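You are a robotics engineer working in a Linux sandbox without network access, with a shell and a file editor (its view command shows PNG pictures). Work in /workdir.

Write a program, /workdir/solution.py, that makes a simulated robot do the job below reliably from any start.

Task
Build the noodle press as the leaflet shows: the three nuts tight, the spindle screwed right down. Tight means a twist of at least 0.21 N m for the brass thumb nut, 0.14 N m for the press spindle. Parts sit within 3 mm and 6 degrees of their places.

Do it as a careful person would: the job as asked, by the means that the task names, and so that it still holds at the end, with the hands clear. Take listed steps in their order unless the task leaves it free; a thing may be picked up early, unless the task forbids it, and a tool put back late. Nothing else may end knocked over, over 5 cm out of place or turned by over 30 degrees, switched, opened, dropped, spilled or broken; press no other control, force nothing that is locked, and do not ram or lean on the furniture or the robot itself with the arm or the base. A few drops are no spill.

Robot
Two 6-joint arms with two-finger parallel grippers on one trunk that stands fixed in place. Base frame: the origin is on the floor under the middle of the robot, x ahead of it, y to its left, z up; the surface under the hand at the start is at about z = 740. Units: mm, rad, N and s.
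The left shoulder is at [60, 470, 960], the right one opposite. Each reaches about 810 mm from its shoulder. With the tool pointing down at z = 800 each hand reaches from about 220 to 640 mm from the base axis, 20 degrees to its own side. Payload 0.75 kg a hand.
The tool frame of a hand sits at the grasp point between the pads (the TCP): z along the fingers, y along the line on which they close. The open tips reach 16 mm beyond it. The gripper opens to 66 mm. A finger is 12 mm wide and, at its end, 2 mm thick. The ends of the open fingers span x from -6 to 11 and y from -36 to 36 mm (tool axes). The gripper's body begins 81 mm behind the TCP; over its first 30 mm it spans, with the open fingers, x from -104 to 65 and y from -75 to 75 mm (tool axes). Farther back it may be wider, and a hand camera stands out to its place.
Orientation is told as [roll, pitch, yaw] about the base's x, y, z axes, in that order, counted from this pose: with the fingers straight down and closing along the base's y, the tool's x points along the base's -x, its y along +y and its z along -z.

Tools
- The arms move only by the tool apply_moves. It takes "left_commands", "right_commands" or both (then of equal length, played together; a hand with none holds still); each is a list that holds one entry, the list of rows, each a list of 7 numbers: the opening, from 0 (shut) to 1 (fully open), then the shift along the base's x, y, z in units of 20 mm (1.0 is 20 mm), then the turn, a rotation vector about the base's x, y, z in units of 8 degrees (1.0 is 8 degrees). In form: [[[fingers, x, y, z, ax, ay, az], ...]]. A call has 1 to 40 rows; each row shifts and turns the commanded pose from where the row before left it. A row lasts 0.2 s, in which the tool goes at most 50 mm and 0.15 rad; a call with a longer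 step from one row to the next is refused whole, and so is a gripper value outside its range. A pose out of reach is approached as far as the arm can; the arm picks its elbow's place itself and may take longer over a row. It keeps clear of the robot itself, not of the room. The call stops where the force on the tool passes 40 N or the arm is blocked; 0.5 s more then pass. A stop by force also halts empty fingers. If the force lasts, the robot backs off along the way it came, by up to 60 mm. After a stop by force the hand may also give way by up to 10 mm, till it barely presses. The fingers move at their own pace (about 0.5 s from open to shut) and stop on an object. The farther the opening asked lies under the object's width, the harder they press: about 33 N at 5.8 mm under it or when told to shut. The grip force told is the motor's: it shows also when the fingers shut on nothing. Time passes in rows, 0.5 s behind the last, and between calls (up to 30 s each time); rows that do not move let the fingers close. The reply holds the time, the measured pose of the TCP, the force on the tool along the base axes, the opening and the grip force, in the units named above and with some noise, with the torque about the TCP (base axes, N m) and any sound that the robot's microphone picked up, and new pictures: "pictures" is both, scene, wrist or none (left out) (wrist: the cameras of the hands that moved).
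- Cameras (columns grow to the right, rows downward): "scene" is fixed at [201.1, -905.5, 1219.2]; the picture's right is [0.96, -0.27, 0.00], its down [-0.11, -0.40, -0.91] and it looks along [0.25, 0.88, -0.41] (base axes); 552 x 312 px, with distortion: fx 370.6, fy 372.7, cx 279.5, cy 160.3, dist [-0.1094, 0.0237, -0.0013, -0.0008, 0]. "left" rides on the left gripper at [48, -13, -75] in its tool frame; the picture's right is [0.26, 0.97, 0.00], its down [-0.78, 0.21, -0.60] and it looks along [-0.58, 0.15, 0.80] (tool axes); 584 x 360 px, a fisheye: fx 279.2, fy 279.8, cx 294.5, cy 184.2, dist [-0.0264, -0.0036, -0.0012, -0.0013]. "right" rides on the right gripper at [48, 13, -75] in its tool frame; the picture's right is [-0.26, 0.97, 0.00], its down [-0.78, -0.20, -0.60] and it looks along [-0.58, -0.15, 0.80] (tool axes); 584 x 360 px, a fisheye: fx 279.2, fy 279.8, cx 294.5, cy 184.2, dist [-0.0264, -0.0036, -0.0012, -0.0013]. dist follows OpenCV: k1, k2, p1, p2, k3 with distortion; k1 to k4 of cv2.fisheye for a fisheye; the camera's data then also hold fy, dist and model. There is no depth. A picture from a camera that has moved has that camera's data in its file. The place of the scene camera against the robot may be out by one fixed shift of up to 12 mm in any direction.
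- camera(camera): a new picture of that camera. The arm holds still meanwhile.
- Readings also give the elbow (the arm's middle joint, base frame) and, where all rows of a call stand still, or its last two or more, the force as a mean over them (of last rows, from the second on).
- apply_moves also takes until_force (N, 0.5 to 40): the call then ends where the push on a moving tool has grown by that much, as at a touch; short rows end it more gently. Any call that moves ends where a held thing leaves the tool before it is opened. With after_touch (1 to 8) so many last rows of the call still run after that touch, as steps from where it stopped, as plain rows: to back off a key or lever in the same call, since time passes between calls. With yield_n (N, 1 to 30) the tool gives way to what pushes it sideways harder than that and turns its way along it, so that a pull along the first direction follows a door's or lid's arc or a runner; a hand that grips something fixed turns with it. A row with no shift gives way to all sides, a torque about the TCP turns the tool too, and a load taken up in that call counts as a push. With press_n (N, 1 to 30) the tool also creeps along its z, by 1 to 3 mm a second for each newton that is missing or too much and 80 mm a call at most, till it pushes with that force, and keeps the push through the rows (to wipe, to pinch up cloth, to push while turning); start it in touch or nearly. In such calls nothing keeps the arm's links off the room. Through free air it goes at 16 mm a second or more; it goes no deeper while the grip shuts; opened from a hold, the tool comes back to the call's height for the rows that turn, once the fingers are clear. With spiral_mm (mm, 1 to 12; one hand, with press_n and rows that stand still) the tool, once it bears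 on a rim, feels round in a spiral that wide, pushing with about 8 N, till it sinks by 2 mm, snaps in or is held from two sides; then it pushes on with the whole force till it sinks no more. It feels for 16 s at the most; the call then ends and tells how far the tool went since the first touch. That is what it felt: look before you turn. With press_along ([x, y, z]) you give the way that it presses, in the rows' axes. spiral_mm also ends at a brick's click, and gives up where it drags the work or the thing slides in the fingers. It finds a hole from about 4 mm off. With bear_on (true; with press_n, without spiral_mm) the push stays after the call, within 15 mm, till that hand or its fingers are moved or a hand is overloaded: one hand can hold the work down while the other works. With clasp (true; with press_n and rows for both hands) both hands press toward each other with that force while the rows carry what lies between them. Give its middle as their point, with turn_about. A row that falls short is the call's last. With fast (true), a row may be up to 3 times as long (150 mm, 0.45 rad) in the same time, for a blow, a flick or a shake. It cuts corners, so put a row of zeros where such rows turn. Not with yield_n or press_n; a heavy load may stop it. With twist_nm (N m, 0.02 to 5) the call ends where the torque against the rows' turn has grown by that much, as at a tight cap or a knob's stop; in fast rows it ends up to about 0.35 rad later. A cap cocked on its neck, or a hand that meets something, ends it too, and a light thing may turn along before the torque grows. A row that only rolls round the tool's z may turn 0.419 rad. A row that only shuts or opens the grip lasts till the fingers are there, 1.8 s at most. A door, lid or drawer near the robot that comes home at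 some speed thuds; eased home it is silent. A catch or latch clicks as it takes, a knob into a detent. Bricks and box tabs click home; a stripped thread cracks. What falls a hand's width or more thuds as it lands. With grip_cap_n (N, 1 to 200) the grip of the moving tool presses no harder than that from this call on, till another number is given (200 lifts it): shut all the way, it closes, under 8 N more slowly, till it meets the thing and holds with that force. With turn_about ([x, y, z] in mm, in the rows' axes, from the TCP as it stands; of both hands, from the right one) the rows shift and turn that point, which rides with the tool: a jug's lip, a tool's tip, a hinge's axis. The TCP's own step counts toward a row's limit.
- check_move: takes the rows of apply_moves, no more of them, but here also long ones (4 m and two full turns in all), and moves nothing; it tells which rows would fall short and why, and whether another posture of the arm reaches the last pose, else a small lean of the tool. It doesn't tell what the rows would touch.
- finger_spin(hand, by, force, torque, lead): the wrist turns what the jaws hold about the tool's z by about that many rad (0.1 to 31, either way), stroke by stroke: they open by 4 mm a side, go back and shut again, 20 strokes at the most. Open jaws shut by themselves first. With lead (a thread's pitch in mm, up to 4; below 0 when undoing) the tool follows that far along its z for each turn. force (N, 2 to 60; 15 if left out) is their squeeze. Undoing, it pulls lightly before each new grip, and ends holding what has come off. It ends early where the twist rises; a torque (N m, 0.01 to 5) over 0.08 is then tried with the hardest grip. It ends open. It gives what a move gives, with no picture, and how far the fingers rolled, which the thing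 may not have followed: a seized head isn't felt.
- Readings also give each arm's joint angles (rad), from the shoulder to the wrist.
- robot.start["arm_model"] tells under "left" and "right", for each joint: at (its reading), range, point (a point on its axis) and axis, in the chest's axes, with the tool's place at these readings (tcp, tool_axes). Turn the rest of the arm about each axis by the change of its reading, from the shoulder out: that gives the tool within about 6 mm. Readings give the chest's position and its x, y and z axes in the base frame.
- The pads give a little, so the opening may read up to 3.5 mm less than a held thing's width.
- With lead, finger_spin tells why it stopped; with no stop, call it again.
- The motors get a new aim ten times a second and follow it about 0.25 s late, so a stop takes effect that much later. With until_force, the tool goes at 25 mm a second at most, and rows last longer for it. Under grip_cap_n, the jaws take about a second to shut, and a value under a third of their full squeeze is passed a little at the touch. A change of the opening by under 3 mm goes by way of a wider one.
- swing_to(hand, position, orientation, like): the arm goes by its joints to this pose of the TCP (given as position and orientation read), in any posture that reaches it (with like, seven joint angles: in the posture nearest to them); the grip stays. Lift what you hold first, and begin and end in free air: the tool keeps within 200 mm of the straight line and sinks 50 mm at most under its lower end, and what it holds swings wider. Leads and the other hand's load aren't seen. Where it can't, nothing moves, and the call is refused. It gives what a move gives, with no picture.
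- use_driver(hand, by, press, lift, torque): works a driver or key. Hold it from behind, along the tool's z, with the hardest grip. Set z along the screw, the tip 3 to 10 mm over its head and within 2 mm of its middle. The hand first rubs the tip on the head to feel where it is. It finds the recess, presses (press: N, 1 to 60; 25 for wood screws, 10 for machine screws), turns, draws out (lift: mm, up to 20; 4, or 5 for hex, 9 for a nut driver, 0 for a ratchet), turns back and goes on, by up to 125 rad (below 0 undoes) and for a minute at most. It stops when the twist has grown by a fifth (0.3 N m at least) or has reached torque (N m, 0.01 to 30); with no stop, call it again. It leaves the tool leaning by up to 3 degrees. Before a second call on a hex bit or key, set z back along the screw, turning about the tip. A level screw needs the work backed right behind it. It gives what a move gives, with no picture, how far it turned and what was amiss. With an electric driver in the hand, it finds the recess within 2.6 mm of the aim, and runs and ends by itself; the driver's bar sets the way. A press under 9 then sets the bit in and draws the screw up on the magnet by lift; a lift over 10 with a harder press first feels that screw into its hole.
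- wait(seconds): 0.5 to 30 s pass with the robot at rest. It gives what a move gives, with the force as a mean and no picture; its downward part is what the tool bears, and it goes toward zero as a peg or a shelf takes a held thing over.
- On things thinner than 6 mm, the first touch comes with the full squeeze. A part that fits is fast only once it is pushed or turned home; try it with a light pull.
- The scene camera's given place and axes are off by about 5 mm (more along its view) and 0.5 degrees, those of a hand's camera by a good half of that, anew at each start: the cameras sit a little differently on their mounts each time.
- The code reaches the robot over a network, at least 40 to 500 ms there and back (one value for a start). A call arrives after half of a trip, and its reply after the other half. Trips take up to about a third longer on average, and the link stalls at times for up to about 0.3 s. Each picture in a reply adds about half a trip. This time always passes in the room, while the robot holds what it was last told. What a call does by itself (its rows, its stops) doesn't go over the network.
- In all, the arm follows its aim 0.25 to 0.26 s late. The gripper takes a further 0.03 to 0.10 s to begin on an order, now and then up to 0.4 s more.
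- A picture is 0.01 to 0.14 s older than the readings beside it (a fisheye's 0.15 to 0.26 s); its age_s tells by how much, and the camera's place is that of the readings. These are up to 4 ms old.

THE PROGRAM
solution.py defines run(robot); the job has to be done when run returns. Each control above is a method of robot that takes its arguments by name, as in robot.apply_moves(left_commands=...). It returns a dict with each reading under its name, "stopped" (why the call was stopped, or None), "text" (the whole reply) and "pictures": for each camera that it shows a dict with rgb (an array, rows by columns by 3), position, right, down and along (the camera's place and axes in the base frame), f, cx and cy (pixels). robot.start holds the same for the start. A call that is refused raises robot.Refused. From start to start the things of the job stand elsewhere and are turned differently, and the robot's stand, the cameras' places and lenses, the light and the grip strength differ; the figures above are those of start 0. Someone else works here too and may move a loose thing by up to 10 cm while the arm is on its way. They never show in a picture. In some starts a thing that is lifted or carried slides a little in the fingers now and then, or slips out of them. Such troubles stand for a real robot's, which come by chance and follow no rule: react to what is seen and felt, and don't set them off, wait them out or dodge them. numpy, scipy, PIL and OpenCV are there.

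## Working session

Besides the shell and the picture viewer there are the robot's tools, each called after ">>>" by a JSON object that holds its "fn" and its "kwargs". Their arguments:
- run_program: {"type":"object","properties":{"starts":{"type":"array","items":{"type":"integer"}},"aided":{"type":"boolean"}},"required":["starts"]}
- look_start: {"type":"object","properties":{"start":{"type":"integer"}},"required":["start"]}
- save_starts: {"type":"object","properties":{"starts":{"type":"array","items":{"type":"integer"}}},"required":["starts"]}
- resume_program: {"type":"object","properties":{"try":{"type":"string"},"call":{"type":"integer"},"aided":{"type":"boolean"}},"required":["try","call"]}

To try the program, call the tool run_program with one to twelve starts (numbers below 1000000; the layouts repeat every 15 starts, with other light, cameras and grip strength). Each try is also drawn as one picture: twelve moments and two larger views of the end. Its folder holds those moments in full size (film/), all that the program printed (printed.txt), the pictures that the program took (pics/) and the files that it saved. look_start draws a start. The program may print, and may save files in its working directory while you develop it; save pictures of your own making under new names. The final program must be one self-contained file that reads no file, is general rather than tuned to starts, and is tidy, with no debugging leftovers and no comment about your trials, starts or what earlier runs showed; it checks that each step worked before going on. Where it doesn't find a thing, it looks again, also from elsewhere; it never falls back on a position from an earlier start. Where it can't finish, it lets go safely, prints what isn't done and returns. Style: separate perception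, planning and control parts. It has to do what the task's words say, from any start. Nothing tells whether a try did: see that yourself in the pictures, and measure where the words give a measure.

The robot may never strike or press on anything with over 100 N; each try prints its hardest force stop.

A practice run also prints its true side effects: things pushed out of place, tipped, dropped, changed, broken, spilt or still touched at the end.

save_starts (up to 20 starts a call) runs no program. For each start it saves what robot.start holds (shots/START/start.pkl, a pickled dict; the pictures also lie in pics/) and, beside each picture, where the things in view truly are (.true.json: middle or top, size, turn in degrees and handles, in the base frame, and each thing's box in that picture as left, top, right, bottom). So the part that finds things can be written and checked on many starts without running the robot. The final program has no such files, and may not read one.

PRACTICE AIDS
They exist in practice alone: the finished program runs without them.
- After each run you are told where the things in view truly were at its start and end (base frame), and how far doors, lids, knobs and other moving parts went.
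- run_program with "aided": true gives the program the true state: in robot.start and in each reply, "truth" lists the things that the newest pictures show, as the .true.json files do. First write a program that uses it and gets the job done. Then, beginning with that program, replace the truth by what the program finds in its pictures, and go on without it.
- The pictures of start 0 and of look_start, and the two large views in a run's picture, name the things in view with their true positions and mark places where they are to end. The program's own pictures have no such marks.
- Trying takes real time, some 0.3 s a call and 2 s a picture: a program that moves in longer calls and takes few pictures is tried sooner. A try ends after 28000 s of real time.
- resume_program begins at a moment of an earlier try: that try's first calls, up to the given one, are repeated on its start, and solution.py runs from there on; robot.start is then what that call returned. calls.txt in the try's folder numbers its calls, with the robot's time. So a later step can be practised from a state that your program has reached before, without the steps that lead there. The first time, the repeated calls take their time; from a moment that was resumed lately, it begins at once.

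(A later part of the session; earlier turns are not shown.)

```bash
cd /workdir; cat src/60_job*
```

```text
# ======================================================================================
# The job
# ======================================================================================

# Places from which the left hand looks at the table, as x, y, z, lean and roll; the right hand's are their mirror images.
STATIONS = [(500, 560, 980, 0.1, 1.4), (420, 560, 980, -0.15, 2.0), (520, 400, 980, 0.35, 2.7), (430, 300, 1000, 0.0, 1.4),
            (290, 390, 1000, -0.15, 0.0), (560, 210, 990, 0.45, -2.7), (400, 10, 990, 0.45, -2.7), (390, 130, 1000, 0.0, -1.4),
            (270, 170, 1000, -0.15, 0.0)]
PARKED = (330, 420, 1030, 0.0, 0.0)
PATIENCE = 22

# The heights are those of the part's underside above the table when it is home, and of the TCP above that underside.
Thread = collections.namedtuple("Thread", "pitch home tcp width opening period lift twist")
THREADS = {NUT: Thread(1.25, 135.0, 21.0, 28.0, 48.0, 0.1, 0.0, 0.32), SPINDLE: Thread(1.5, 122.0, 58.0, 21.8, 38.0, np.pi, 29.0, 0.24)}


def station_pose(hand, x, y, z, lean, roll):
    return outward(hand, np.array([x, y * SIDE[hand], z], float), lean, roll * SIDE[hand])


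class Job:
    def __init__(self, robot):
        self.arms = {hand: Arm(robot, hand) for hand in HANDS}
        self.scene = self.planner = self.focus = None
        self.tight, self.surveys, self.drags = [], 0, 0

    # ---------------------------------------------------------------- getting about

    def rows_to(self, arm, tool):
        """Rows that take a hand to a pose by a clear way, once the other arm is out of it."""
        end = arm.calibration.joints(tool)
        if end is None:
            raise Setback("a pose lies out of reach")
        rows, arm.parked = [], False
        for q in route(self.scene, arm.calibration, arm.goal, end, max(arm.opening, arm.width), arm.load, arm.in_hand):
            rows += arm.rows_along(arm.path_through([q])) if abs(q - arm.goal).max() > 1e-6 else []
        return rows

    def park(self, arm):
        if not arm.parked:
            arm.go(self.rows_to(arm, station_pose(arm.hand, *PARKED)), hold=1)
            arm.parked = True

    def call_up(self, hand, opening):
        """Gives the table over to one arm, and opens its fingers."""
        self.park(self.arms[HANDS[hand == HANDS[0]]])
        arm = self.arms[hand]
        arm.opening = opening
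        return arm

    def withdraw(self, arm, opening, part):
        """Lets go of a part and draws the fingers off it."""
        arm.set_opening(opening)
        arm.load = None
        arm.go(arm.rows_line(hover_over(arm.aim, part), pace=10), hold=2)

    # ---------------------------------------------------------------- looking

    def tour(self):
        """Views of the whole table from both hands, each time from slightly other places."""
        if self.scene:
            for arm in self.arms.values():
                self.park(arm)
        other = np.array([25 * math.sin(2.1 * self.surveys), 30 * math.sin(4 * self.surveys), 0, 0, 0])
        self.surveys += 1
        views = []
        for pair in zip(STATIONS, STATIONS[::-1]):
            rows = {}
            for arm, station in zip(self.arms.values(), pair):
                arm.opening, arm.parked = FULL_OPENING, False
                q = backward(arm.hand, station_pose(arm.hand, *(station + other)))
                rows[arm] = arm.rows_along(arm.path_through([q])) + [arm.row()]
            if play(rows):
                raise Setback("the arms were stopped while looking round")
            views += [arm.look() for arm in rows]
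        return views

    def glance(self, point):
        """A few views of one place from the nearest hand."""
        arm = self.call_up(nearest_hand(point), FULL_OPENING)

        def remoteness(station):
            camera = station_pose(arm.hand, *station) @ arm.calibration.mount()
            return length(point - camera[:3, 3]) / max(0.05, unit(point - camera[:3, 3]) @ camera[:3, 2]) ** 3

        views = []
        for station in sorted(sorted(STATIONS, key=remoteness)[:4], key=lambda station: station[4]):
            arm.go(self.rows_to(arm, station_pose(arm.hand, *station)), hold=1)
            views.append(arm.look())
        return views

    def survey(self):
        if self.scene is None:
            self.scene = Scene(self.tour())
            self.planner = Planner(self.scene, {hand: arm.calibration for hand, arm in self.arms.items()})
        else:
            self.scene.review(self.tour(), self.planner.likely_places())

    def find_foot_in(self, view):
        scene = self.scene
        if scene.track_foot([view]) < FAINTLY_SEEN and len(view.edges(scene.foot, scene.things)[0]) > 80:
            raise Setback("the press foot is not where it was")

    # ---------------------------------------------------------------- taking and putting

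    def take(self, arm, carry):
        part, grip = carry.part, carry.grip
        part.T, self.focus = carry.take.T, carry.part.middle
        arm.settle(self.rows_to(arm, hover_over(part.T @ grip.tool, part)), rounds=1)
        for _ in range(3):
            before = part.middle
            if self.scene.track_part([arm.look()], part) < CLEARLY_SEEN:
                raise Setback("the %s is not where it was" % part.kind.name)
            arm.settle(arm.rows_line(hover_over(part.T @ grip.tool, part)), tolerance=1.2, rounds=2)
            if length(part.middle - before) < 5:
                break
        arm.go(arm.rows_line(shifted(part.T @ grip.tool, -Z), pace=8), hold=3)
        if length(arm.miss[3:5]) > 2.5 or arm.miss[5] > 2.5:
            arm.settle(tolerance=1.5, rounds=2)
        if part.kind is HOLDER:
            arm.go(arm.rows_line(shifted(arm.aim, -Z * 3.5), pace=2), hold=1)
        if not arm.close_on(grip.width):
            self.withdraw(arm, carry.take.opening, part)
            raise Setback("the fingers missed the %s" % part.kind.name)
        arm.load, arm.in_hand = part, inverse(grip.tool)

    def rows_lift(self, arm):
        """Rows that lift the load straight up, off any peg; on the rods it is levelled first, so that it does not jam."""
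        T, foot = arm.aim @ arm.in_hand, self.scene.foot.T
        on_press = length((T - foot)[:2, 3]) < FOOT_RADIUS - 10
        rows = []
        if on_press and arm.load.kind in SNUG_PARTS and 0.03 < tilt_of(T) < 0.35:
            rows = arm.rows_line(upright(T, T[2, 3]) @ inverse(arm.in_hand), pace=4)
        return rows + arm.rows_line(shifted(arm.aim, Z * max(36.0, on_press * (TABLE_Z + ROD_TOP + 14 - T[2, 3]))), pace=12)

    def sight_load(self, arm):
        """Looks at the load, and measures how it sits in the fingers."""
        view, part = arm.look(), arm.load
        part.T = view.tool @ arm.in_hand
        if self.scene.track_held(view, part, arm.in_hand) > FAINTLY_SEEN:
            arm.in_hand = inverse(view.tool) @ part.T
        else:
            part.T = view.tool @ arm.in_hand
        return view

    def set_down(self, arm, spot, width):
        """Sets the load on the ground in the pose given."""
        part = arm.load
        arm.settle(self.rows_lift(arm) + self.rows_to(arm, shifted(spot, Z * 24) @ inverse(arm.in_hand)), rounds=1)
        self.focus = spot[:3, 3]
        self.sight_load(arm)
        tool = squared_up(part.T, spot, 0) @ inverse(arm.in_hand)
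        arm.settle(arm.rows_line(shifted(tool, Z * 12)), tolerance=1.5, rounds=2)
        arm.go(arm.rows_line(shifted(tool, -Z * 3), pace=4), hold=3)
        part.T = tool @ arm.in_hand
        self.withdraw(arm, width + 2 * RELEASE_GAP + 4, part)
        if self.scene.track_part([arm.look()], part) < FAINTLY_SEEN:
            raise Setback("the %s did not stay where it was set down" % part.kind.name)

    def over_seat(self, arm, step, key, height):
        """The tool pose that holds the load over its seat, with its underside at that height above the table."""
        T = squared_up(arm.aim @ arm.in_hand, self.planner.seat_pose(step, key), seat_spokes(step))
        return T @ pose(p=Z * (height - step.rest)) @ inverse(arm.in_hand)

    def sight_seat(self, arm, step, key):
        """Looks at the load and its seat; returns the twist that would bring the one into the other."""
        view = self.sight_load(arm)
        self.find_foot_in(view)
        for guide in self.scene.mounted(step.guide):
            self.scene.track([view], guide, IN_ITS_SEAT, 2.0)
        return twist_between(arm.load.T, squared_up(arm.load.T, self.planner.seat_pose(step, key), seat_spokes(step)))

    def line_up(self, arm, step, key, height):
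        """Brings the load over its seat till the picture shows it near."""
        for _ in range(4):
            gap = self.sight_seat(arm, step, key)
            if length(gap[3:5]) < 4.5 and length(gap[:3]) < 0.06:
                return
            arm.settle(arm.rows_line(self.over_seat(arm, step, key, height)), tolerance=1.0, rounds=2)

    def enter(self, arm, step, key, grip):
        """Gets the load's first millimetres into its seat."""
        for attempt in range(5):
            self.line_up(arm, step, key, step.entry + LOOKING_GAP)
            if tilt_of(arm.in_hand @ grip.tool) > 0.12:
                T = self.over_seat(arm, step, key, step.rest) @ arm.in_hand
                self.planner.check_room(arm.hand, arm.load, Grip(inverse(arm.in_hand), grip.width), step, T)
            aside = circle(3)[attempt % 3] * 1.1 * (attempt > 1)
            arm.settle(arm.rows_line(shifted(self.over_seat(arm, step, key, step.entry + 7), aside), pace=6), tolerance=0.6, rounds=4)
            for rubs in range(1 if step.kind is DISH else 3):
                arm.go(self.rows_rub(arm, step, key) if rubs else arm.rows_line(shifted(arm.aim, -Z * (7 + step.probe)), pace=3), hold=2)
                self.sight_seat(arm, step, key)
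                if has_entered(step, arm.load.T, self.planner.seat_pose(step, key)):
                    return
            arm.settle(arm.rows_line(shifted(arm.aim, Z * (step.probe + LOOKING_GAP)), pace=6), rounds=1)
        raise Setback("the %s does not go into its place" % step.kind.name)

    def rows_rub(self, arm, step, key):
        """Rows that ease off, rub the load lightly round on what blocks it, and push it on."""
        target = self.over_seat(arm, step, key, step.entry - step.probe - 1)
        eased_off = shifted(target, Z * max(0.0, arm.tool[2, 3] - 4.5 - target[2, 3]))
        return arm.rows_line(eased_off) + arm.rows_wiggle() + arm.rows_line(target, pace=3)

    def lower(self, arm, step, key, drop):
        """Slides the load down its guide, a stretch at a time, and rubs it free where it sticks."""
        first, last = step.entry - step.probe, step.rest + (drop or -2.5)
        for height in np.linspace(first, last, 2 + int((first - last) / 25))[1:] if step.rest < first else ():
            if step.kind is CUP and height < step.rest + 6:
                arm.settle(arm.rows_line(self.over_seat(arm, step, key, step.rest + 6), pace=9), tolerance=0.8, rounds=2)
            arm.go(arm.rows_line(self.over_seat(arm, step, key, height), pace=9), hold=2)
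            for _ in range(2):
                if arm.miss[5] > 8:
                    arm.go(arm.rows_wiggle(), hold=2)
            if arm.miss[5] > 14:
                raise Setback("the %s jams on its way down" % step.kind.name)

    def mount(self, arm, step, put, grip):
        """Puts the load into its seat."""
        part, key = arm.load, put.seat
        above = max(step.entry, ROD_TOP) + LOOKING_GAP
        arm.settle(self.rows_lift(arm) + self.rows_to(arm, shifted(put.T, Z * (above - step.rest)) @ inverse(arm.in_hand)), rounds=1)
        self.focus = self.scene.foot.middle
        if step.entry < ROD_TOP:
            self.line_up(arm, step, key, above)
            arm.settle(arm.rows_line(self.over_seat(arm, step, key, step.entry + LOOKING_GAP)), rounds=1)
        self.enter(arm, step, key, grip)
        self.lower(arm, step, key, put.drop)
        part.T = arm.tool @ arm.in_hand
        self.withdraw(arm, grip.width + 2 * RELEASE_GAP, part)
        self.check_seat(arm, part, step, key)

    def check_seat(self, arm, part, step, key):
        view, released = arm.look(), part.T
        part.T = squared_up(released, self.planner.seat_pose(step, key), seat_spokes(step))
        self.find_foot_in(view)
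        seat = squared_up(released, self.planner.seat_pose(step, key), seat_spokes(step))
        score = self.scene.track_seated(view, part, seat, max(0, released[2, 3] - seat[2, 3]) + 6)
        if score < FAINTLY_SEEN or not self.adopt(part, step, seat):
            raise Setback("the %s does not sit in its place" % part.kind.name)

    def adopt(self, part, step, seat):
        """Counts a part as mounted if it lies in the seat."""
        if part.kind is not step.kind or not sits(step, part.T, seat):
            return False
        T = squared_up(part.T, seat, seat_spokes(step))
        part.T = shifted(T, (part.T - T)[:3, 3] * [1, 1, 0] * (step.entry < ROD_TOP))
        self.scene.loose.remove(part)
        self.scene.foot.riders.append(part)
        return True

    def carry_out(self, carry):
        """Takes a part and puts it down; the way of holding it counts as a failure till that has worked."""
        way = carry.part.kind, carry.hand, carry.grip.lean
        self.planner.failures[way] += 1
        arm = self.call_up(carry.hand, carry.take.opening)
        self.take(arm, carry)
        if carry.step is SET_DOWN:
            self.set_down(arm, carry.put.T, carry.grip.width)
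        else:
            self.mount(arm, carry.step, carry.put, carry.grip)
        self.planner.failures[way] -= 1

    # ---------------------------------------------------------------- drawing the foot nearer

    def draw_foot(self, drag):
        arm, foot, rod = self.call_up(drag.hand, 40.0), self.scene.foot, RODS[drag.rod]
        self.focus, self.drags = foot.middle, self.drags + 1
        rise = Z * (TABLE_Z + ROD_TOP + 36 - drag.tool[2, 3])
        expected = (foot.T @ rod)[:3, 3]
        arm.settle(self.rows_to(arm, shifted(drag.tool, rise)), rounds=1)
        self.find_foot_in(arm.look())
        pin = (foot.T @ rod)[:3, 3]
        tool = shifted(drag.tool, (pin - expected) * [1, 1, 0])
        arm.settle(arm.rows_line(shifted(tool, rise)), tolerance=1.5, rounds=2)
        arm.go(arm.rows_line(tool), hold=2)
        arm.set_opening(0)
        held = arm.width > 3
        moved = self.pull(arm, tool, drag.shift) if held else np.zeros(3)
        arm.set_opening(40.0)
        arm.go(arm.rows_line(shifted(arm.aim, rise)), hold=2)
        turn = trailed(foot.T[:2, 3], pin[:2], moved[None, :2])[1][0]
        if self.scene.follow_foot(arm.look(), rod, pin + moved, turn) < FAINTLY_SEEN or not held:
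            raise Setback("the press foot did not follow the hand")

    def pull(self, arm, tool, shift):
        """Draws a held rod along, leading it by as much as the soft arm lags; returns how far it came."""
        moved, lag = np.zeros(3), np.zeros(3)
        for _ in range(9):
            if (shift - moved) @ unit(shift) < 5:
                break
            stretch = unit(shift - moved) * min(40.0, length(shift - moved))
            arm.go(arm.rows_line(shifted(tool, moved + stretch + lag), pace=7), hold=2)
            moved, lag = (arm.tool - tool)[:3, 3] * [1, 1, 0], -arm.miss[3:] * [1, 1, 0]
            lag = unit(lag) * min(length(lag), DRAG_LAG)
        arm.go(arm.rows_line(shifted(tool, moved)) + arm.rows_dither())
        return moved

    # ---------------------------------------------------------------- screwing

    def sight_screw(self, arm, part):
        """Looks at a nut or the spindle; returns how far it still is above its home."""
        view, foot, home = arm.look(), self.scene.foot, THREADS[part.kind].home
        self.find_foot_in(view)
        local = inverse(foot.T) @ part.T
        lowest = foot.T @ shifted(local, Z * (home - local[2, 3]))
        if self.scene.track_screw(view, part, lowest) < FAINTLY_SEEN:
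            foot.riders.remove(part)
            raise Setback("the %s is not on its thread" % part.kind.name)
        return (inverse(foot.T) @ part.T)[2, 3] - home

    def screw(self, part):
        """Turns a nut or the spindle home and tightens it."""
        thread = THREADS[part.kind]
        hand, tool = self.planner.turning_pose(part, thread)
        arm = self.call_up(hand, thread.opening)
        self.focus = self.scene.foot.middle
        arm.settle(self.rows_to(arm, hover_over(tool, part)), rounds=1)
        left = self.sight_screw(arm, part)
        for _ in range(3):
            tool = self.planner.turning_pose(part, thread, [hand])[1]
            arm.settle(arm.rows_along(arm.path_through([arm.calibration.joints(hover_over(tool, part))])), tolerance=1.0)
            self.straddle(arm, arm.rows_line(tool, pace=8))
            twist = self.tighten(arm, thread) if self.turn_home(arm, thread, left) else 0.0
            self.withdraw(arm, thread.opening, part)
            left = self.sight_screw(arm, part)
            if left < 2.6 and twist >= thread.twist:
                print("A %s is home, tightened with %.2f N m." % (part.kind.name, twist))
                self.tight.append(part)
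                return
        raise Setback("the %s does not go home" % part.kind.name)

    def straddle(self, arm, rows):
        """Brings the open fingers round a screw's head."""
        arm.go(rows + [arm.row()] + arm.rows_rest())
        if length(arm.miss[3:5]) > 3.0 or abs(arm.miss[5]) > 2.8:
            arm.settle(tolerance=1.3, rounds=3)

    def turn_home(self, arm, thread, left):
        """Turns stroke by stroke till the twist rises, and tells whether it did; ends with open fingers at a stroke's start."""
        met = False
        while not met and left > -5 and arm.close_on(thread.width):
            first, goal, trim = arm.roll, arm.goal, arm.trim
            stroke = first + ROLL_LIMIT - 0.1
            free = min(stroke, max(0.0, left - 1.5) / thread.pitch * TURN)
            rows = (arm.rows_roll(free) if free else []) + (arm.rows_roll(stroke - free, 0.2) if free < stroke else [])
            stopped = play({arm: rows}, twist_nm=0.6 * thread.twist)
            if stopped and "torque" not in stopped:
                raise Setback("the %s arm was %s" % (arm.hand, stopped))
            met, arm.goal, arm.trim = bool(stopped), np.r_[goal[:5], arm.goal[5]], trim
            sink = (first - arm.roll) / TURN * thread.pitch
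            arm.set_opening(thread.opening)
            back = (ROLL_LIMIT - 0.1 - arm.roll) // thread.period * thread.period
            lift = thread.lift * (back > 0)
            rows = arm.rows_line(shifted(arm.aim, Z * (lift - min(sink, max(left, 0.0)))), pace=12) + arm.rows_rest() + arm.rows_roll(-back)
            self.straddle(arm, rows + (arm.rows_line(shifted(arm.aim, -Z * lift), pace=12) if lift else []))
            left -= sink
        return met

    def tighten(self, arm, thread):
        """Winds on a little at a time; returns the twist that the screw bore, beyond the wrist's own friction."""
        arm.go(arm.rows_roll(0.06), hold=3)
        friction, twist = max(arm.twist, 0.0), 0.0
        if arm.close_on(thread.width):
            while twist < thread.twist and arm.roll > 0.3 - ROLL_LIMIT:
                arm.go(arm.rows_roll(np.clip(0.6 * (thread.twist - twist), 0.05, 0.2), 0.08), hold=3)
                twist = arm.twist - friction
        return twist

    # ---------------------------------------------------------------- the order of things

    def next_step(self):
        """Does the next piece of the job."""
        scene, planner = self.scene, self.planner
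        for step in STEPS:
            seats = planner.open_seats(step)
            slack = [part for part in scene.mounted(step.kind) if step.kind in THREADS and part not in self.tight]
            if seats or slack:
                break
        if scene.missing and self.surveys < 3 or seats and not any(part.kind is step.kind for part in scene.loose):
            self.focus = None
            raise Setback("not found: " + ", ".join(kind.name for kind in scene.missing))
        drag = next_drag(planner, np.inf if self.drags else 720.0)
        carry = clearing_carry(planner, drag) if drag else planner.next_carry(step) if seats else None
        if carry:
            self.carry_out(carry)
        elif drag:
            self.draw_foot(drag)
        else:
            self.screw(slack[0])

    def free_hand(self, arm):
        """Empties a hand after a setback and lifts it clear."""
        part = arm.load
        arm.rewind()
        if part and arm.width > 1.0:
            part.T = arm.tool @ arm.in_hand
            width = arm.width
            self.set_down(arm, self.planner.spot_for_load(arm.hand, part, Grip(inverse(arm.in_hand), width, 0)), width)
        elif not arm.parked:
            if part:
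                self.scene.loose.remove(part)
                arm.load, self.focus = None, arm.tool[:3, 3] * [1, 1, 0] + Z * BOARD_Z
            arm.set_opening(max(arm.opening, arm.width + 10))
            lifted = raised(arm.calibration, arm.goal, 40)
            arm.go(arm.rows_along(arm.path_through([arm.goal if lifted is None else lifted])))

    def recover(self):
        """Empties the hands and looks anew, first at the place of the trouble, then everywhere."""
        if self.scene:
            for arm in self.arms.values():
                self.free_hand(arm)
        focus, self.focus = self.focus, None
        if focus is not None:
            self.scene.review(self.glance(focus), self.planner.likely_places(), focus, 190.0)
        if focus is None or self.scene.missing:
            self.survey()
        for (step, seat), part in itertools.product(self.planner.next_seats(), list(self.scene.loose)):
            self.adopt(part, step, seat)

    def undone(self):
        mounted = self.scene.foot.riders if self.scene else []
        return ["%s a %s" % (verb, kind.name) for verb, kinds, done in (("place", PARTS, mounted), ("tighten", THREADS, self.tight))
                for kind in kinds for _ in range(kind.count - sum(part.kind is kind for part in done))]

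    def run(self):
        """Works on till the job is done, or till it has not got any further for a long while."""
        action, least, patience = self.recover, np.inf, PATIENCE
        while self.undone() and patience:
            try:
                action()
                action = self.next_step
            except Setback as setback:
                print("Setback:", setback)
                action = self.recover
            left = len(self.undone())
            least, patience = min(least, left), PATIENCE if left < least else patience - 1
        self.finish()

    def finish(self):
        for arm in self.arms.values():
            try:
                if self.scene:
                    self.free_hand(arm) if self.undone() else None
                    self.park(arm)
            except Setback as setback:
                print("Could not clear the %s hand: %s" % (arm.hand, setback))
        print("Not done: " + "; ".join(self.undone()) if self.undone() else "The noodle press is built.")


def run(robot):
    Job(robot).run()
```

```bash
cd /workdir; cat src/30_view* src/31_* src/32_*
```

```text
# ======================================================================================
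# Perception: pictures, and fitting shapes to their edges
# ======================================================================================

def sampled(image, pixels, border=cv2.BORDER_CONSTANT):
    """The image's values at an array of (column, row) pairs."""
    flat = np.asarray(pixels, np.float32).reshape(-1, 2)
    padded = np.resize(flat, (len(flat) // 1024 + 1, 1024, 2)) if len(flat) > 1024 else np.resize(flat, (1, len(flat) + 1, 2))
    values = cv2.remap(image, padded, None, cv2.INTER_LINEAR, borderMode=border)
    return values.reshape(-1, *image.shape[2:])[:len(flat)].reshape(np.shape(pixels)[:-1] + image.shape[2:])


def blurred(image, sigma):
    return cv2.GaussianBlur(image, (0, 0), sigma)


def ramp(values, zero, one):
    return np.clip((values - zero) / (one - zero), 0, 1)


class View:
    """A picture from a hand's camera. Its twist is the part of its pose that the calibration does not explain."""

    SPREAD = np.array([0.003, 0.003, 0.003, 0.9, 0.9, 0.9])

    def __init__(self, picture, calibration, q, width):
        self.rgb = np.asarray(picture["rgb"])
        self.focus, self.centre = np.array([picture["f"], picture["fy"]]), np.array([picture["cx"], picture["cy"]])
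        self.distortion = np.array(picture["dist"])
        self.calibration, self.width = calibration, width
        self.q = sharpened(calibration.hand, q, camera_pose(picture) @ inverse(calibration.told_mount))
        self.twist = np.zeros(6)
        self.place()

    def place(self):
        self.pose = nudged(self.calibration.tool(self.q) @ self.calibration.mount(), self.twist)
        self.eye = self.pose[:3, 3]

    @property
    def tool(self):
        return self.pose @ inverse(self.calibration.mount())

    def project(self, points, camera=None):
        camera = self.pose if camera is None else camera
        local = (points - camera[:3, 3]) @ camera[:3, :3]
        radius = np.hypot(local[..., 0], local[..., 1]) + 1e-9
        angle = np.arctan2(radius, local[..., 2])
        square, k = np.minimum(angle, 1.4) ** 2, self.distortion
        bent = angle * (1 + square * (k[0] + square * (k[1] + square * (k[2] + square * k[3]))))
        return local[..., :2] * (bent / radius)[..., None] * self.focus + self.centre

    def slopes(self, points, camera=None):
        """The points' pixels, and how these move per mm along each axis."""
        pixels = self.project(points + np.vstack([np.zeros(3), np.eye(3) * 0.01])[:, None], camera)
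        return pixels[0], np.moveaxis(pixels[1:] - pixels[0], 0, -1) / 0.01

    def clear(self):
        """255 where the picture shows the room, 0 on the fingers and beyond the lens's circle."""
        rows, columns = self.rgb.shape[:2]
        mask = np.zeros((rows, columns), np.uint8)
        cv2.circle(mask, (columns // 2, rows // 2), int(0.485 * columns), 255, -1)
        for piece in FINGER_PIECES:
            for corners in on_fingers(piece, self.width):
                points = np.linspace(corners[:, None], corners[None], 7).reshape(-1, 3)
                cv2.fillConvexPoly(mask, cv2.convexHull(self.project(points, self.calibration.mount()).astype(np.int32)), 0)
        return cv2.erode(mask, np.ones((5, 5), np.uint8), borderValue=0)

    def shows(self, pixels):
        return sampled(self.clear, pixels) == 255

    def white(self):
        """The brightness of well-lit ground."""
        return max(40.0, float(np.percentile(self.rgb[..., 1][self.clear > 0], 80)))

    def smooth(self):
        return blurred(self.rgb.astype(np.float32), 0.6)

    def grain(self):
        """The edges in the picture: their direction as a doubled angle, at a length that saturates with contrast."""
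        image = blurred(np.sqrt(self.rgb.astype(np.float32) / self.white + 0.04), 0.9)
        gx, gy = (cv2.Sobel(image, -1, *order) / 8 for order in ((1, 0), (0, 1)))
        xx, yy, xy = (gx * gx).sum(2), (gy * gy).sum(2), (gx * gy).sum(2)
        field = np.stack([xx - yy, 2 * xy], -1) / (xx + yy + 0.022 ** 2)[..., None]
        return field * (self.clear > 0)[..., None]

    def unhidden(self, points, blockers):
        """Which of the points are in the picture, with none of the blockers before them."""
        seen = self.shows(self.project(points))
        rays = unit(points - self.eye)
        for blocker in blockers:
            offset = blocker.middle - self.eye
            near = seen & (offset @ offset - (rays @ offset) ** 2 < blocker.kind.reach ** 2)
            if near.any():
                seen[near] = ~blocker.hides(points[near], self.eye)
        return seen

    def edges(self, thing, blockers=(), spacing=5.0):
        """Points on the edges of a thing and its snug riders that the picture should show, with their tangents."""
        points, tangents = [], []
        for part in [thing] + [rider for rider in thing.riders if rider.kind in SNUG_PARTS]:
            p, t = part.kind.edges(carried(inverse(part.T), self.eye), spacing / self.focus[0] * (2.5 if part.kind is BOARD else 1))
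            points.append(carried(part.T, p))
            tangents.append(t @ part.T[:3, :3].T)
        points, tangents = np.vstack(points), np.vstack(tangents)
        seen = self.unhidden(points, {*thing.group, *blockers})
        return points[seen], tangents[seen]


def edge_normals(slopes, tangents):
    along = unit(np.einsum("nij,nj->ni", slopes, tangents))
    return np.stack([-along[:, 1], along[:, 0]], 1)


def profiles(image, pixels, normals, offsets):
    """The image across each edge point, averaged a little along the edge."""
    line = pixels[:, None] + normals[:, None] * offsets[:, None]
    along = (normals[:, ::-1] * [1, -1])[:, None]
    return sampled(image, np.stack([line - 1.2 * along, line, line + 1.2 * along]), cv2.BORDER_REPLICATE).mean(0)


def nearest_edges(image, pixels, normals, sigma, faint):
    """How far along its normal each point lies from the likeliest edge near it, and how clear that edge is."""
    offsets = span(max(2, 2.5 * sigma) + 1, 0.5)
    values = profiles(image, pixels, normals, offsets)
    slope = length(values[:, 2:] - values[:, :-2])
    before, here, after = slope[:, :-2], slope[:, 1:-1], slope[:, 2:]
    merit = ((here >= after) & (here > before)) * here / (here + 4 * faint) * np.exp(-0.5 * (offsets[2:-2] / sigma) ** 2)
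    best = np.arange(len(pixels)), merit.argmax(1)
    fraction = (before[best] - after[best]) / np.minimum(before[best] - 2 * here[best] + after[best], -1e-6)
    clarity = (merit[best] > 0) * here[best] ** 2 / (here[best] ** 2 + (2 * faint) ** 2)
    return offsets[2:-2][best[1]] + np.clip(fraction / 4, -0.5, 0.5), clarity


def edge_gaps(view, thing, pixels, normals, sigma):
    return nearest_edges(view.smooth, pixels, normals, sigma, 0.02 * view.white)


def adjust(views, things, sigmas, blockers=(), cameras=True, calibrations=(), gaps=edge_gaps):
    """Moves the things, and if wished the cameras and calibrations, till the edges in the views agree with them.

    Each sigma gives one round, in which edges are sought about that many pixels off. Returns the share of each
    thing's edge points that met an edge, and their number.
    """
    blocks, size = {}, 0
    for owner in [*things, *(views if cameras else ()), *calibrations]:
        blocks[owner] = np.arange(size, size + (15 if owner in calibrations else 6))
        size += len(blocks[owner])
    levers = {view: view.calibration.camera_slopes(view.q) for view in views if view.calibration in blocks}
    for count, sigma in enumerate(sigmas):
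        if count % 3 == 0:
            edges = {(view, thing): (*view.edges(thing, blockers), inverse(thing.T)) for view in views for thing in things}
        H, b = np.zeros((size, size)), np.zeros(size)
        met = {thing: np.zeros(2) for thing in things}
        for (view, thing), (points, tangents, back) in edges.items():
            if len(points) < 4:
                continue
            moved = thing.T @ back
            points = carried(moved, points)
            pixels, slopes = view.slopes(points)
            normals = edge_normals(slopes, tangents @ moved[:3, :3].T)
            gap, clarity = gaps(view, thing, pixels, normals, sigma)
            met[thing] += (clarity * np.exp(-0.5 * (gap / 1.2) ** 2)).sum(), len(points)
            weight = clarity / (1 + (gap / (0.6 * sigma)) ** 2) / (0.4 + 0.2 * sigma) ** 2
            pull = np.einsum("ni,nij->nj", normals, slopes)
            columns = {thing: np.hstack([np.cross(points - thing.T[:3, 3], pull), pull])}
            if cameras:
                columns[view] = -np.hstack([np.cross(points - view.eye, pull), pull])
            if view in levers:
                columns[view.calibration] = columns[view] @ levers[view]
            A, index = np.hstack(list(columns.values())), np.concatenate([blocks[owner] for owner in columns])
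            H[np.ix_(index, index)] += A.T @ (A * weight[:, None])
            b[index] += A.T @ (weight * gap)
        for owner, index in blocks.items():
            if owner in things:
                firmness, off = owner.firmness, twist_between(owner.expected, owner.T)
            elif owner in calibrations:
                firmness, off = np.diag(1 / owner.spread), owner.values - owner.expected
            else:
                firmness, off = np.diag(1 / (View.SPREAD * max(1.0, sigma / 3))), owner.twist
            H[np.ix_(index, index)] += firmness.T @ firmness
            b[index] -= firmness.T @ firmness @ off
        step = np.linalg.solve(H, b)
        for thing in things:
            thing.move_to(nudged(thing.T, step[blocks[thing]]))
        for calibration in calibrations:
            calibration.values = calibration.values + step[blocks[calibration]]
        for view in views if cameras else ():
            view.twist = view.twist + step[blocks[view]]
            view.place()
    return {thing: (hits / (total + 8), total) for thing, (hits, total) in met.items()}


def calibrate_mount(views):
    """Finds how a camera sits on its hand from the outline of the open fingers."""
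    view, calibration = views[0], views[0].calibration
    brightest = blurred(np.sort([v.rgb for v in views], 0)[-2].astype(np.float32), 0.6)
    points, tangents = [], []
    for first, second, start, end, count in FINGER_EDGES:
        for a, b in on_fingers(np.array([FINGER_CORNERS[first], FINGER_CORNERS[second]]), view.width):
            points.append(a + np.linspace(start, end, count)[:, None] * (b - a))
            tangents.append(np.tile(unit(b - a), (count, 1)))
    points, tangents = np.vstack(points), np.vstack(tangents)
    fits, firmness = [], calibration.spread[9:] ** -2
    for shift in [np.zeros(3), *grid(*[(-3.5, 3.5)] * 3)]:
        twist = np.r_[0, 0, 0, shift]
        for sigma in (10, 8, 6, 4, 3, 2, 1.5, 1, 1):
            mount = nudged(calibration.told_mount, twist)
            pixels, slopes = view.slopes(points, mount)
            normals = edge_normals(slopes, tangents)
            gap, clarity = nearest_edges(brightest, pixels, normals, sigma, 8.0)
            weight = clarity / (1 + (gap / sigma) ** 2) / 0.5 ** 2
            pull = np.einsum("ni,nij->nj", normals, slopes)
            A = -np.hstack([np.cross(points - mount[:3, 3], pull), pull])
            twist = twist + np.linalg.solve(A.T @ (A * weight[:, None]) + np.diag(firmness), A.T @ (weight * gap) - firmness * twist)
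        fits.append((np.mean(clarity * np.exp(-gap ** 2)), twist))
    quality, twist = max(fits, key=lambda fit: fit[0])
    calibration.values[9:] = calibration.expected[9:] = twist
    calibration.spread[9:] = np.repeat([0.001, 0.15], 3)
    return quality


def sweep(views, thing, shifts, blockers=(), spacing=6.0):
    """How well the views' edges agree with the thing at each shift from its pose, from 0 to 1."""
    total, count = np.zeros(len(shifts)), 20
    for view in views:
        points, tangents = view.edges(thing, blockers, spacing)
        if len(points) > 3:
            pixels, slopes = view.slopes(points)
            nx, ny = edge_normals(slopes, tangents).T
            field = sampled(view.grain, pixels + (shifts @ slopes.reshape(-1, 3).T).reshape(len(shifts), -1, 2))
            total += field.reshape(len(shifts), -1) @ np.stack([nx * nx - ny * ny, 2 * nx * ny], 1).ravel()
            count += len(points)
    return total / count


def move_to_best(views, thing, poses, shifts, blockers=(), spacing=6.0, doubt=0.0):
    """Moves the thing to whichever of the poses, each tried at all shifts, fits best; doubt is taken off the scores."""
    scores = []
    for T in poses:
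        thing.move_to(T)
        scores.append(sweep(views, thing, shifts, blockers, spacing))
    which, shift = np.unravel_index(np.argmax(np.array(scores) - doubt), (len(poses), len(shifts)))
    thing.move_to(shifted(poses[which], shifts[shift]))


# ======================================================================================
# Perception: the foot and the boards, which also calibrate the arms
# ======================================================================================

WORK_LOW, WORK_HIGH = np.array([170.0, -700.0]), np.array([760.0, 580.0])
DISC = Kind("foot's disc", FOOT.solids[:1], "iron", grain=30)
WOOD_HUE = (0.37, 0.03)


class Plan:
    """A grid over the table, on which the views can be laid over each other."""

    def __init__(self, cell, low=WORK_LOW, high=WORK_HIGH):
        axes = [np.arange(a, b, cell) for a, b in zip(low, high)]
        self.cell, self.xy = cell, grid(*axes).reshape(len(axes[0]), len(axes[1]), 2)

    def at(self, z):
        return np.dstack([self.xy, np.full(self.xy.shape[:2], z)])

    def mosaic(self, views, images, z):
        """The mean of one image for each view at height z; near views count more."""
        points, total, weights = self.at(z), 0.0, 0.0
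        for view, image in zip(views, images):
            pixels = view.project(points)
            weight = view.shows(pixels) * np.minimum(1, 350 / length(points - view.eye)) ** 3
            total, weights = total + sampled(image, pixels) * weight, weights + weight
        return (total / (weights + 0.3)).astype(np.float32)

    def peak(self, values):
        return self.xy.reshape(-1, 2)[np.argmax(values)]


def hues(colours, view):
    """How warm, how greenish and how light each of a view's colours is."""
    red, green, blue = np.moveaxis(colours / view.white + 0.03, -1, 0)
    return np.stack([np.log(red / blue), np.log(green / np.sqrt(red * blue)), np.maximum(red, np.maximum(green, blue))], -1)


def on_boards(boards, points, margin=0.0):
    """Which of the points lie over a board that is widened by the margin."""
    local = [carried(inverse(board.T), points)[..., :2] for board in boards]
    return np.any([(abs(p) < BOARD_HALF + margin).all(-1) for p in local], 0)


def balance(views, boards=()):
    """Notes in each view the hue that bare table has there; without boards, one rough hue for all the views."""
    points, found = Plan(10, (250, -640), (640, 520)).at(TABLE_Z + 5).reshape(-1, 3), []
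    for view in views:
        pixels = view.project(points)
        values = hues(sampled(view.smooth, pixels), view)
        if boards:
            values[on_boards(boards, points), :2] -= WOOD_HUE
        found.append(values[view.shows(pixels) & (values[:, 2] > 0.65), :2])
    overall = np.percentile(np.vstack(found + [[(0.3, 0.06)]]), 50 if boards else 30, axis=0)
    for view, values in zip(views, found):
        view.table_hue = np.median(values, 0) if boards and len(values) > 40 else overall


def likeness(colours, view, material):
    """How much each of a view's colours looks like a material, from 0 to 1."""
    warm, greenish, light = np.moveaxis(hues(colours, view) - [*view.table_hue, 0], -1, 0)
    tests = {
        "iron": lambda: ramp(light, 0.78, 0.48),
        "dark": lambda: ramp(light, 0.62, 0.38),
        "wood": lambda: ramp(warm, 0.08, 0.35) * ramp(light, 0.4, 0.55),
        "red": lambda: ramp(greenish, -0.09, -0.24),
        "blue": lambda: ramp(warm, -0.35, -0.6),
        "brass": lambda: ramp(greenish, 0.09, 0.22),
        "paper": lambda: ramp(warm, -0.04, -0.14) * ramp(light, 0.38, 0.62),
        "mirror": lambda: np.ones_like(light),
    }
    return tests[material]().astype(np.float32)


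def outline_gaps(maps):
    """A measure for `adjust` that seeks the step into a region, which carries from far off."""

    def gaps(view, thing, pixels, normals, sigma):
        outwards = np.sign(((pixels - view.project(thing.middle)) * normals).sum(1))
        width = int(4 + sigma / 2)
        offsets = span(2.5 * sigma + width, 1.0)
        values = np.cumsum(profiles(maps[view, thing.kind], pixels, normals * outwards[:, None], offsets), 1)
        shown = np.cumsum(~view.shows(pixels[:, None] + (normals * outwards[:, None])[:, None] * offsets[:, None]), 1)
        step = (2 * values[:, width:-width] - values[:, :-2 * width] - values[:, 2 * width:]) / width
        step *= shown[:, 2 * width:] == shown[:, :-2 * width]
        best = (step * np.exp(-0.5 * (offsets[width:-width] / (1.5 * sigma)) ** 2)).argmax(1)
        return (offsets[width:-width][best] + 0.5) * outwards, ramp(step[np.arange(len(best)), best], 0.15, 0.5) * 0.3

    return gaps


def find_ground(views):
    """Finds the foot and the two boards, and calibrates the arms on them."""
    calibrations = list({view.calibration: None for view in views})
    for calibration in calibrations:
        balance([view for view in views if view.calibration is calibration])
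    maps = {(view, kind): likeness(view.smooth, view, kind.colour) for view in views for kind in (DISC, BOARD)}
    plan = Plan(5)
    dark, wood = (plan.mosaic(views, [maps[view, kind] for view in views], BOARD_Z) for kind in (DISC, BOARD))
    radius = length(grid(span(140, 5), span(140, 5))).reshape(57, 57)
    template = (radius < 80) / (radius < 80).sum() - (radius > 110) * (radius < 140) / ((radius > 110) * (radius < 140)).sum()
    centre = plan.peak(cv2.filter2D(dark, -1, template) * (plan.xy[..., 0] > 280) * (abs(plan.xy[..., 1]) < 400))
    loose = np.array([1e-4, 1e-4, 0.15, 40, 40, 0.05])
    disc = Thing(DISC, pose(p=(*centre, TABLE_Z)), loose)
    cover = cv2.boxFilter(wood, -1, tuple((BOARD_HALF[::-1] * 2 / plan.cell).astype(int).tolist()), borderType=cv2.BORDER_CONSTANT)
    boards = [Thing(BOARD, pose(p=(*plan.peak(cover * (side * (plan.xy[..., 1] - centre[1]) > 150)), TABLE_Z)), loose) for side in (1, -1)]
    adjust(views, [disc, *boards], (20, 20, 16, 12, 10, 8, 6, 5, 4, 3, 2), calibrations=calibrations, gaps=outline_gaps(maps))
    poses = [disc.T @ pose(rot_z(a)) for a in np.radians(np.arange(0, 120, 2.0))]
    foot = Thing(FOOT, disc.T)
    move_to_best(views, foot, poses, grid(span(1.5, 1.5), span(1.5, 1.5), [0]), spacing=14)
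    foot.expect(loose)
    adjust(views, [foot, *boards], (3, 2, 1.5, 1.2, 1, 1), calibrations=calibrations)
    balance(views, boards)
    return foot, boards


def find_table_edge(views):
    """The x at which the table begins."""
    plan = Plan(3, (110, -500), (340, 450))
    light = np.median(plan.mosaic(views, [ramp(hues(view.smooth, view)[..., 2], 0.4, 0.7) for view in views], TABLE_Z), 1)
    return plan.xy[np.max(np.flatnonzero(light < 0.5 * light[-10:].mean()), initial=0), 0, 0]


def find_leaflet(views, boards):
    """Finds the leaflet, which leans back behind the gap between the boards."""
    maps = {(view, LEAFLET): likeness(view.smooth, view, LEAFLET.colour) for view in views}
    between = np.mean([board.middle for board in boards], 0)
    plan = Plan(5, (between[0] + 120, between[1] - 300), (between[0] + 420, between[1] + 300))
    paper = plan.mosaic(views, [maps[view, LEAFLET] for view in views], BOARD_Z)
    step = np.outer(np.sign(span(30, 5)), np.ones(81))
    base = plan.peak(cv2.filter2D(paper, -1, step, borderType=cv2.BORDER_REPLICATE) * (abs(plan.xy[..., 1] - between[1]) < 100))
    fits = {}
    for start in [base, *(between[:2] + [ahead, 0] for ahead in (200, 240, 280))]:
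        leaflet = Thing(LEAFLET, pose(p=(*start, TABLE_Z)), [1e-4, 1e-4, 0.15, 30, 30, 0.05])
        adjust(views, [leaflet], (16, 12, 10, 8, 6, 4, 3, 2), cameras=False, gaps=outline_gaps(maps))
        fits[leaflet] = adjust(views, [leaflet], (3, 2, 1.5), cameras=False)[leaflet][0]
        if fits[leaflet] > 0.5:
            break
    return max(fits, key=fits.get)
```

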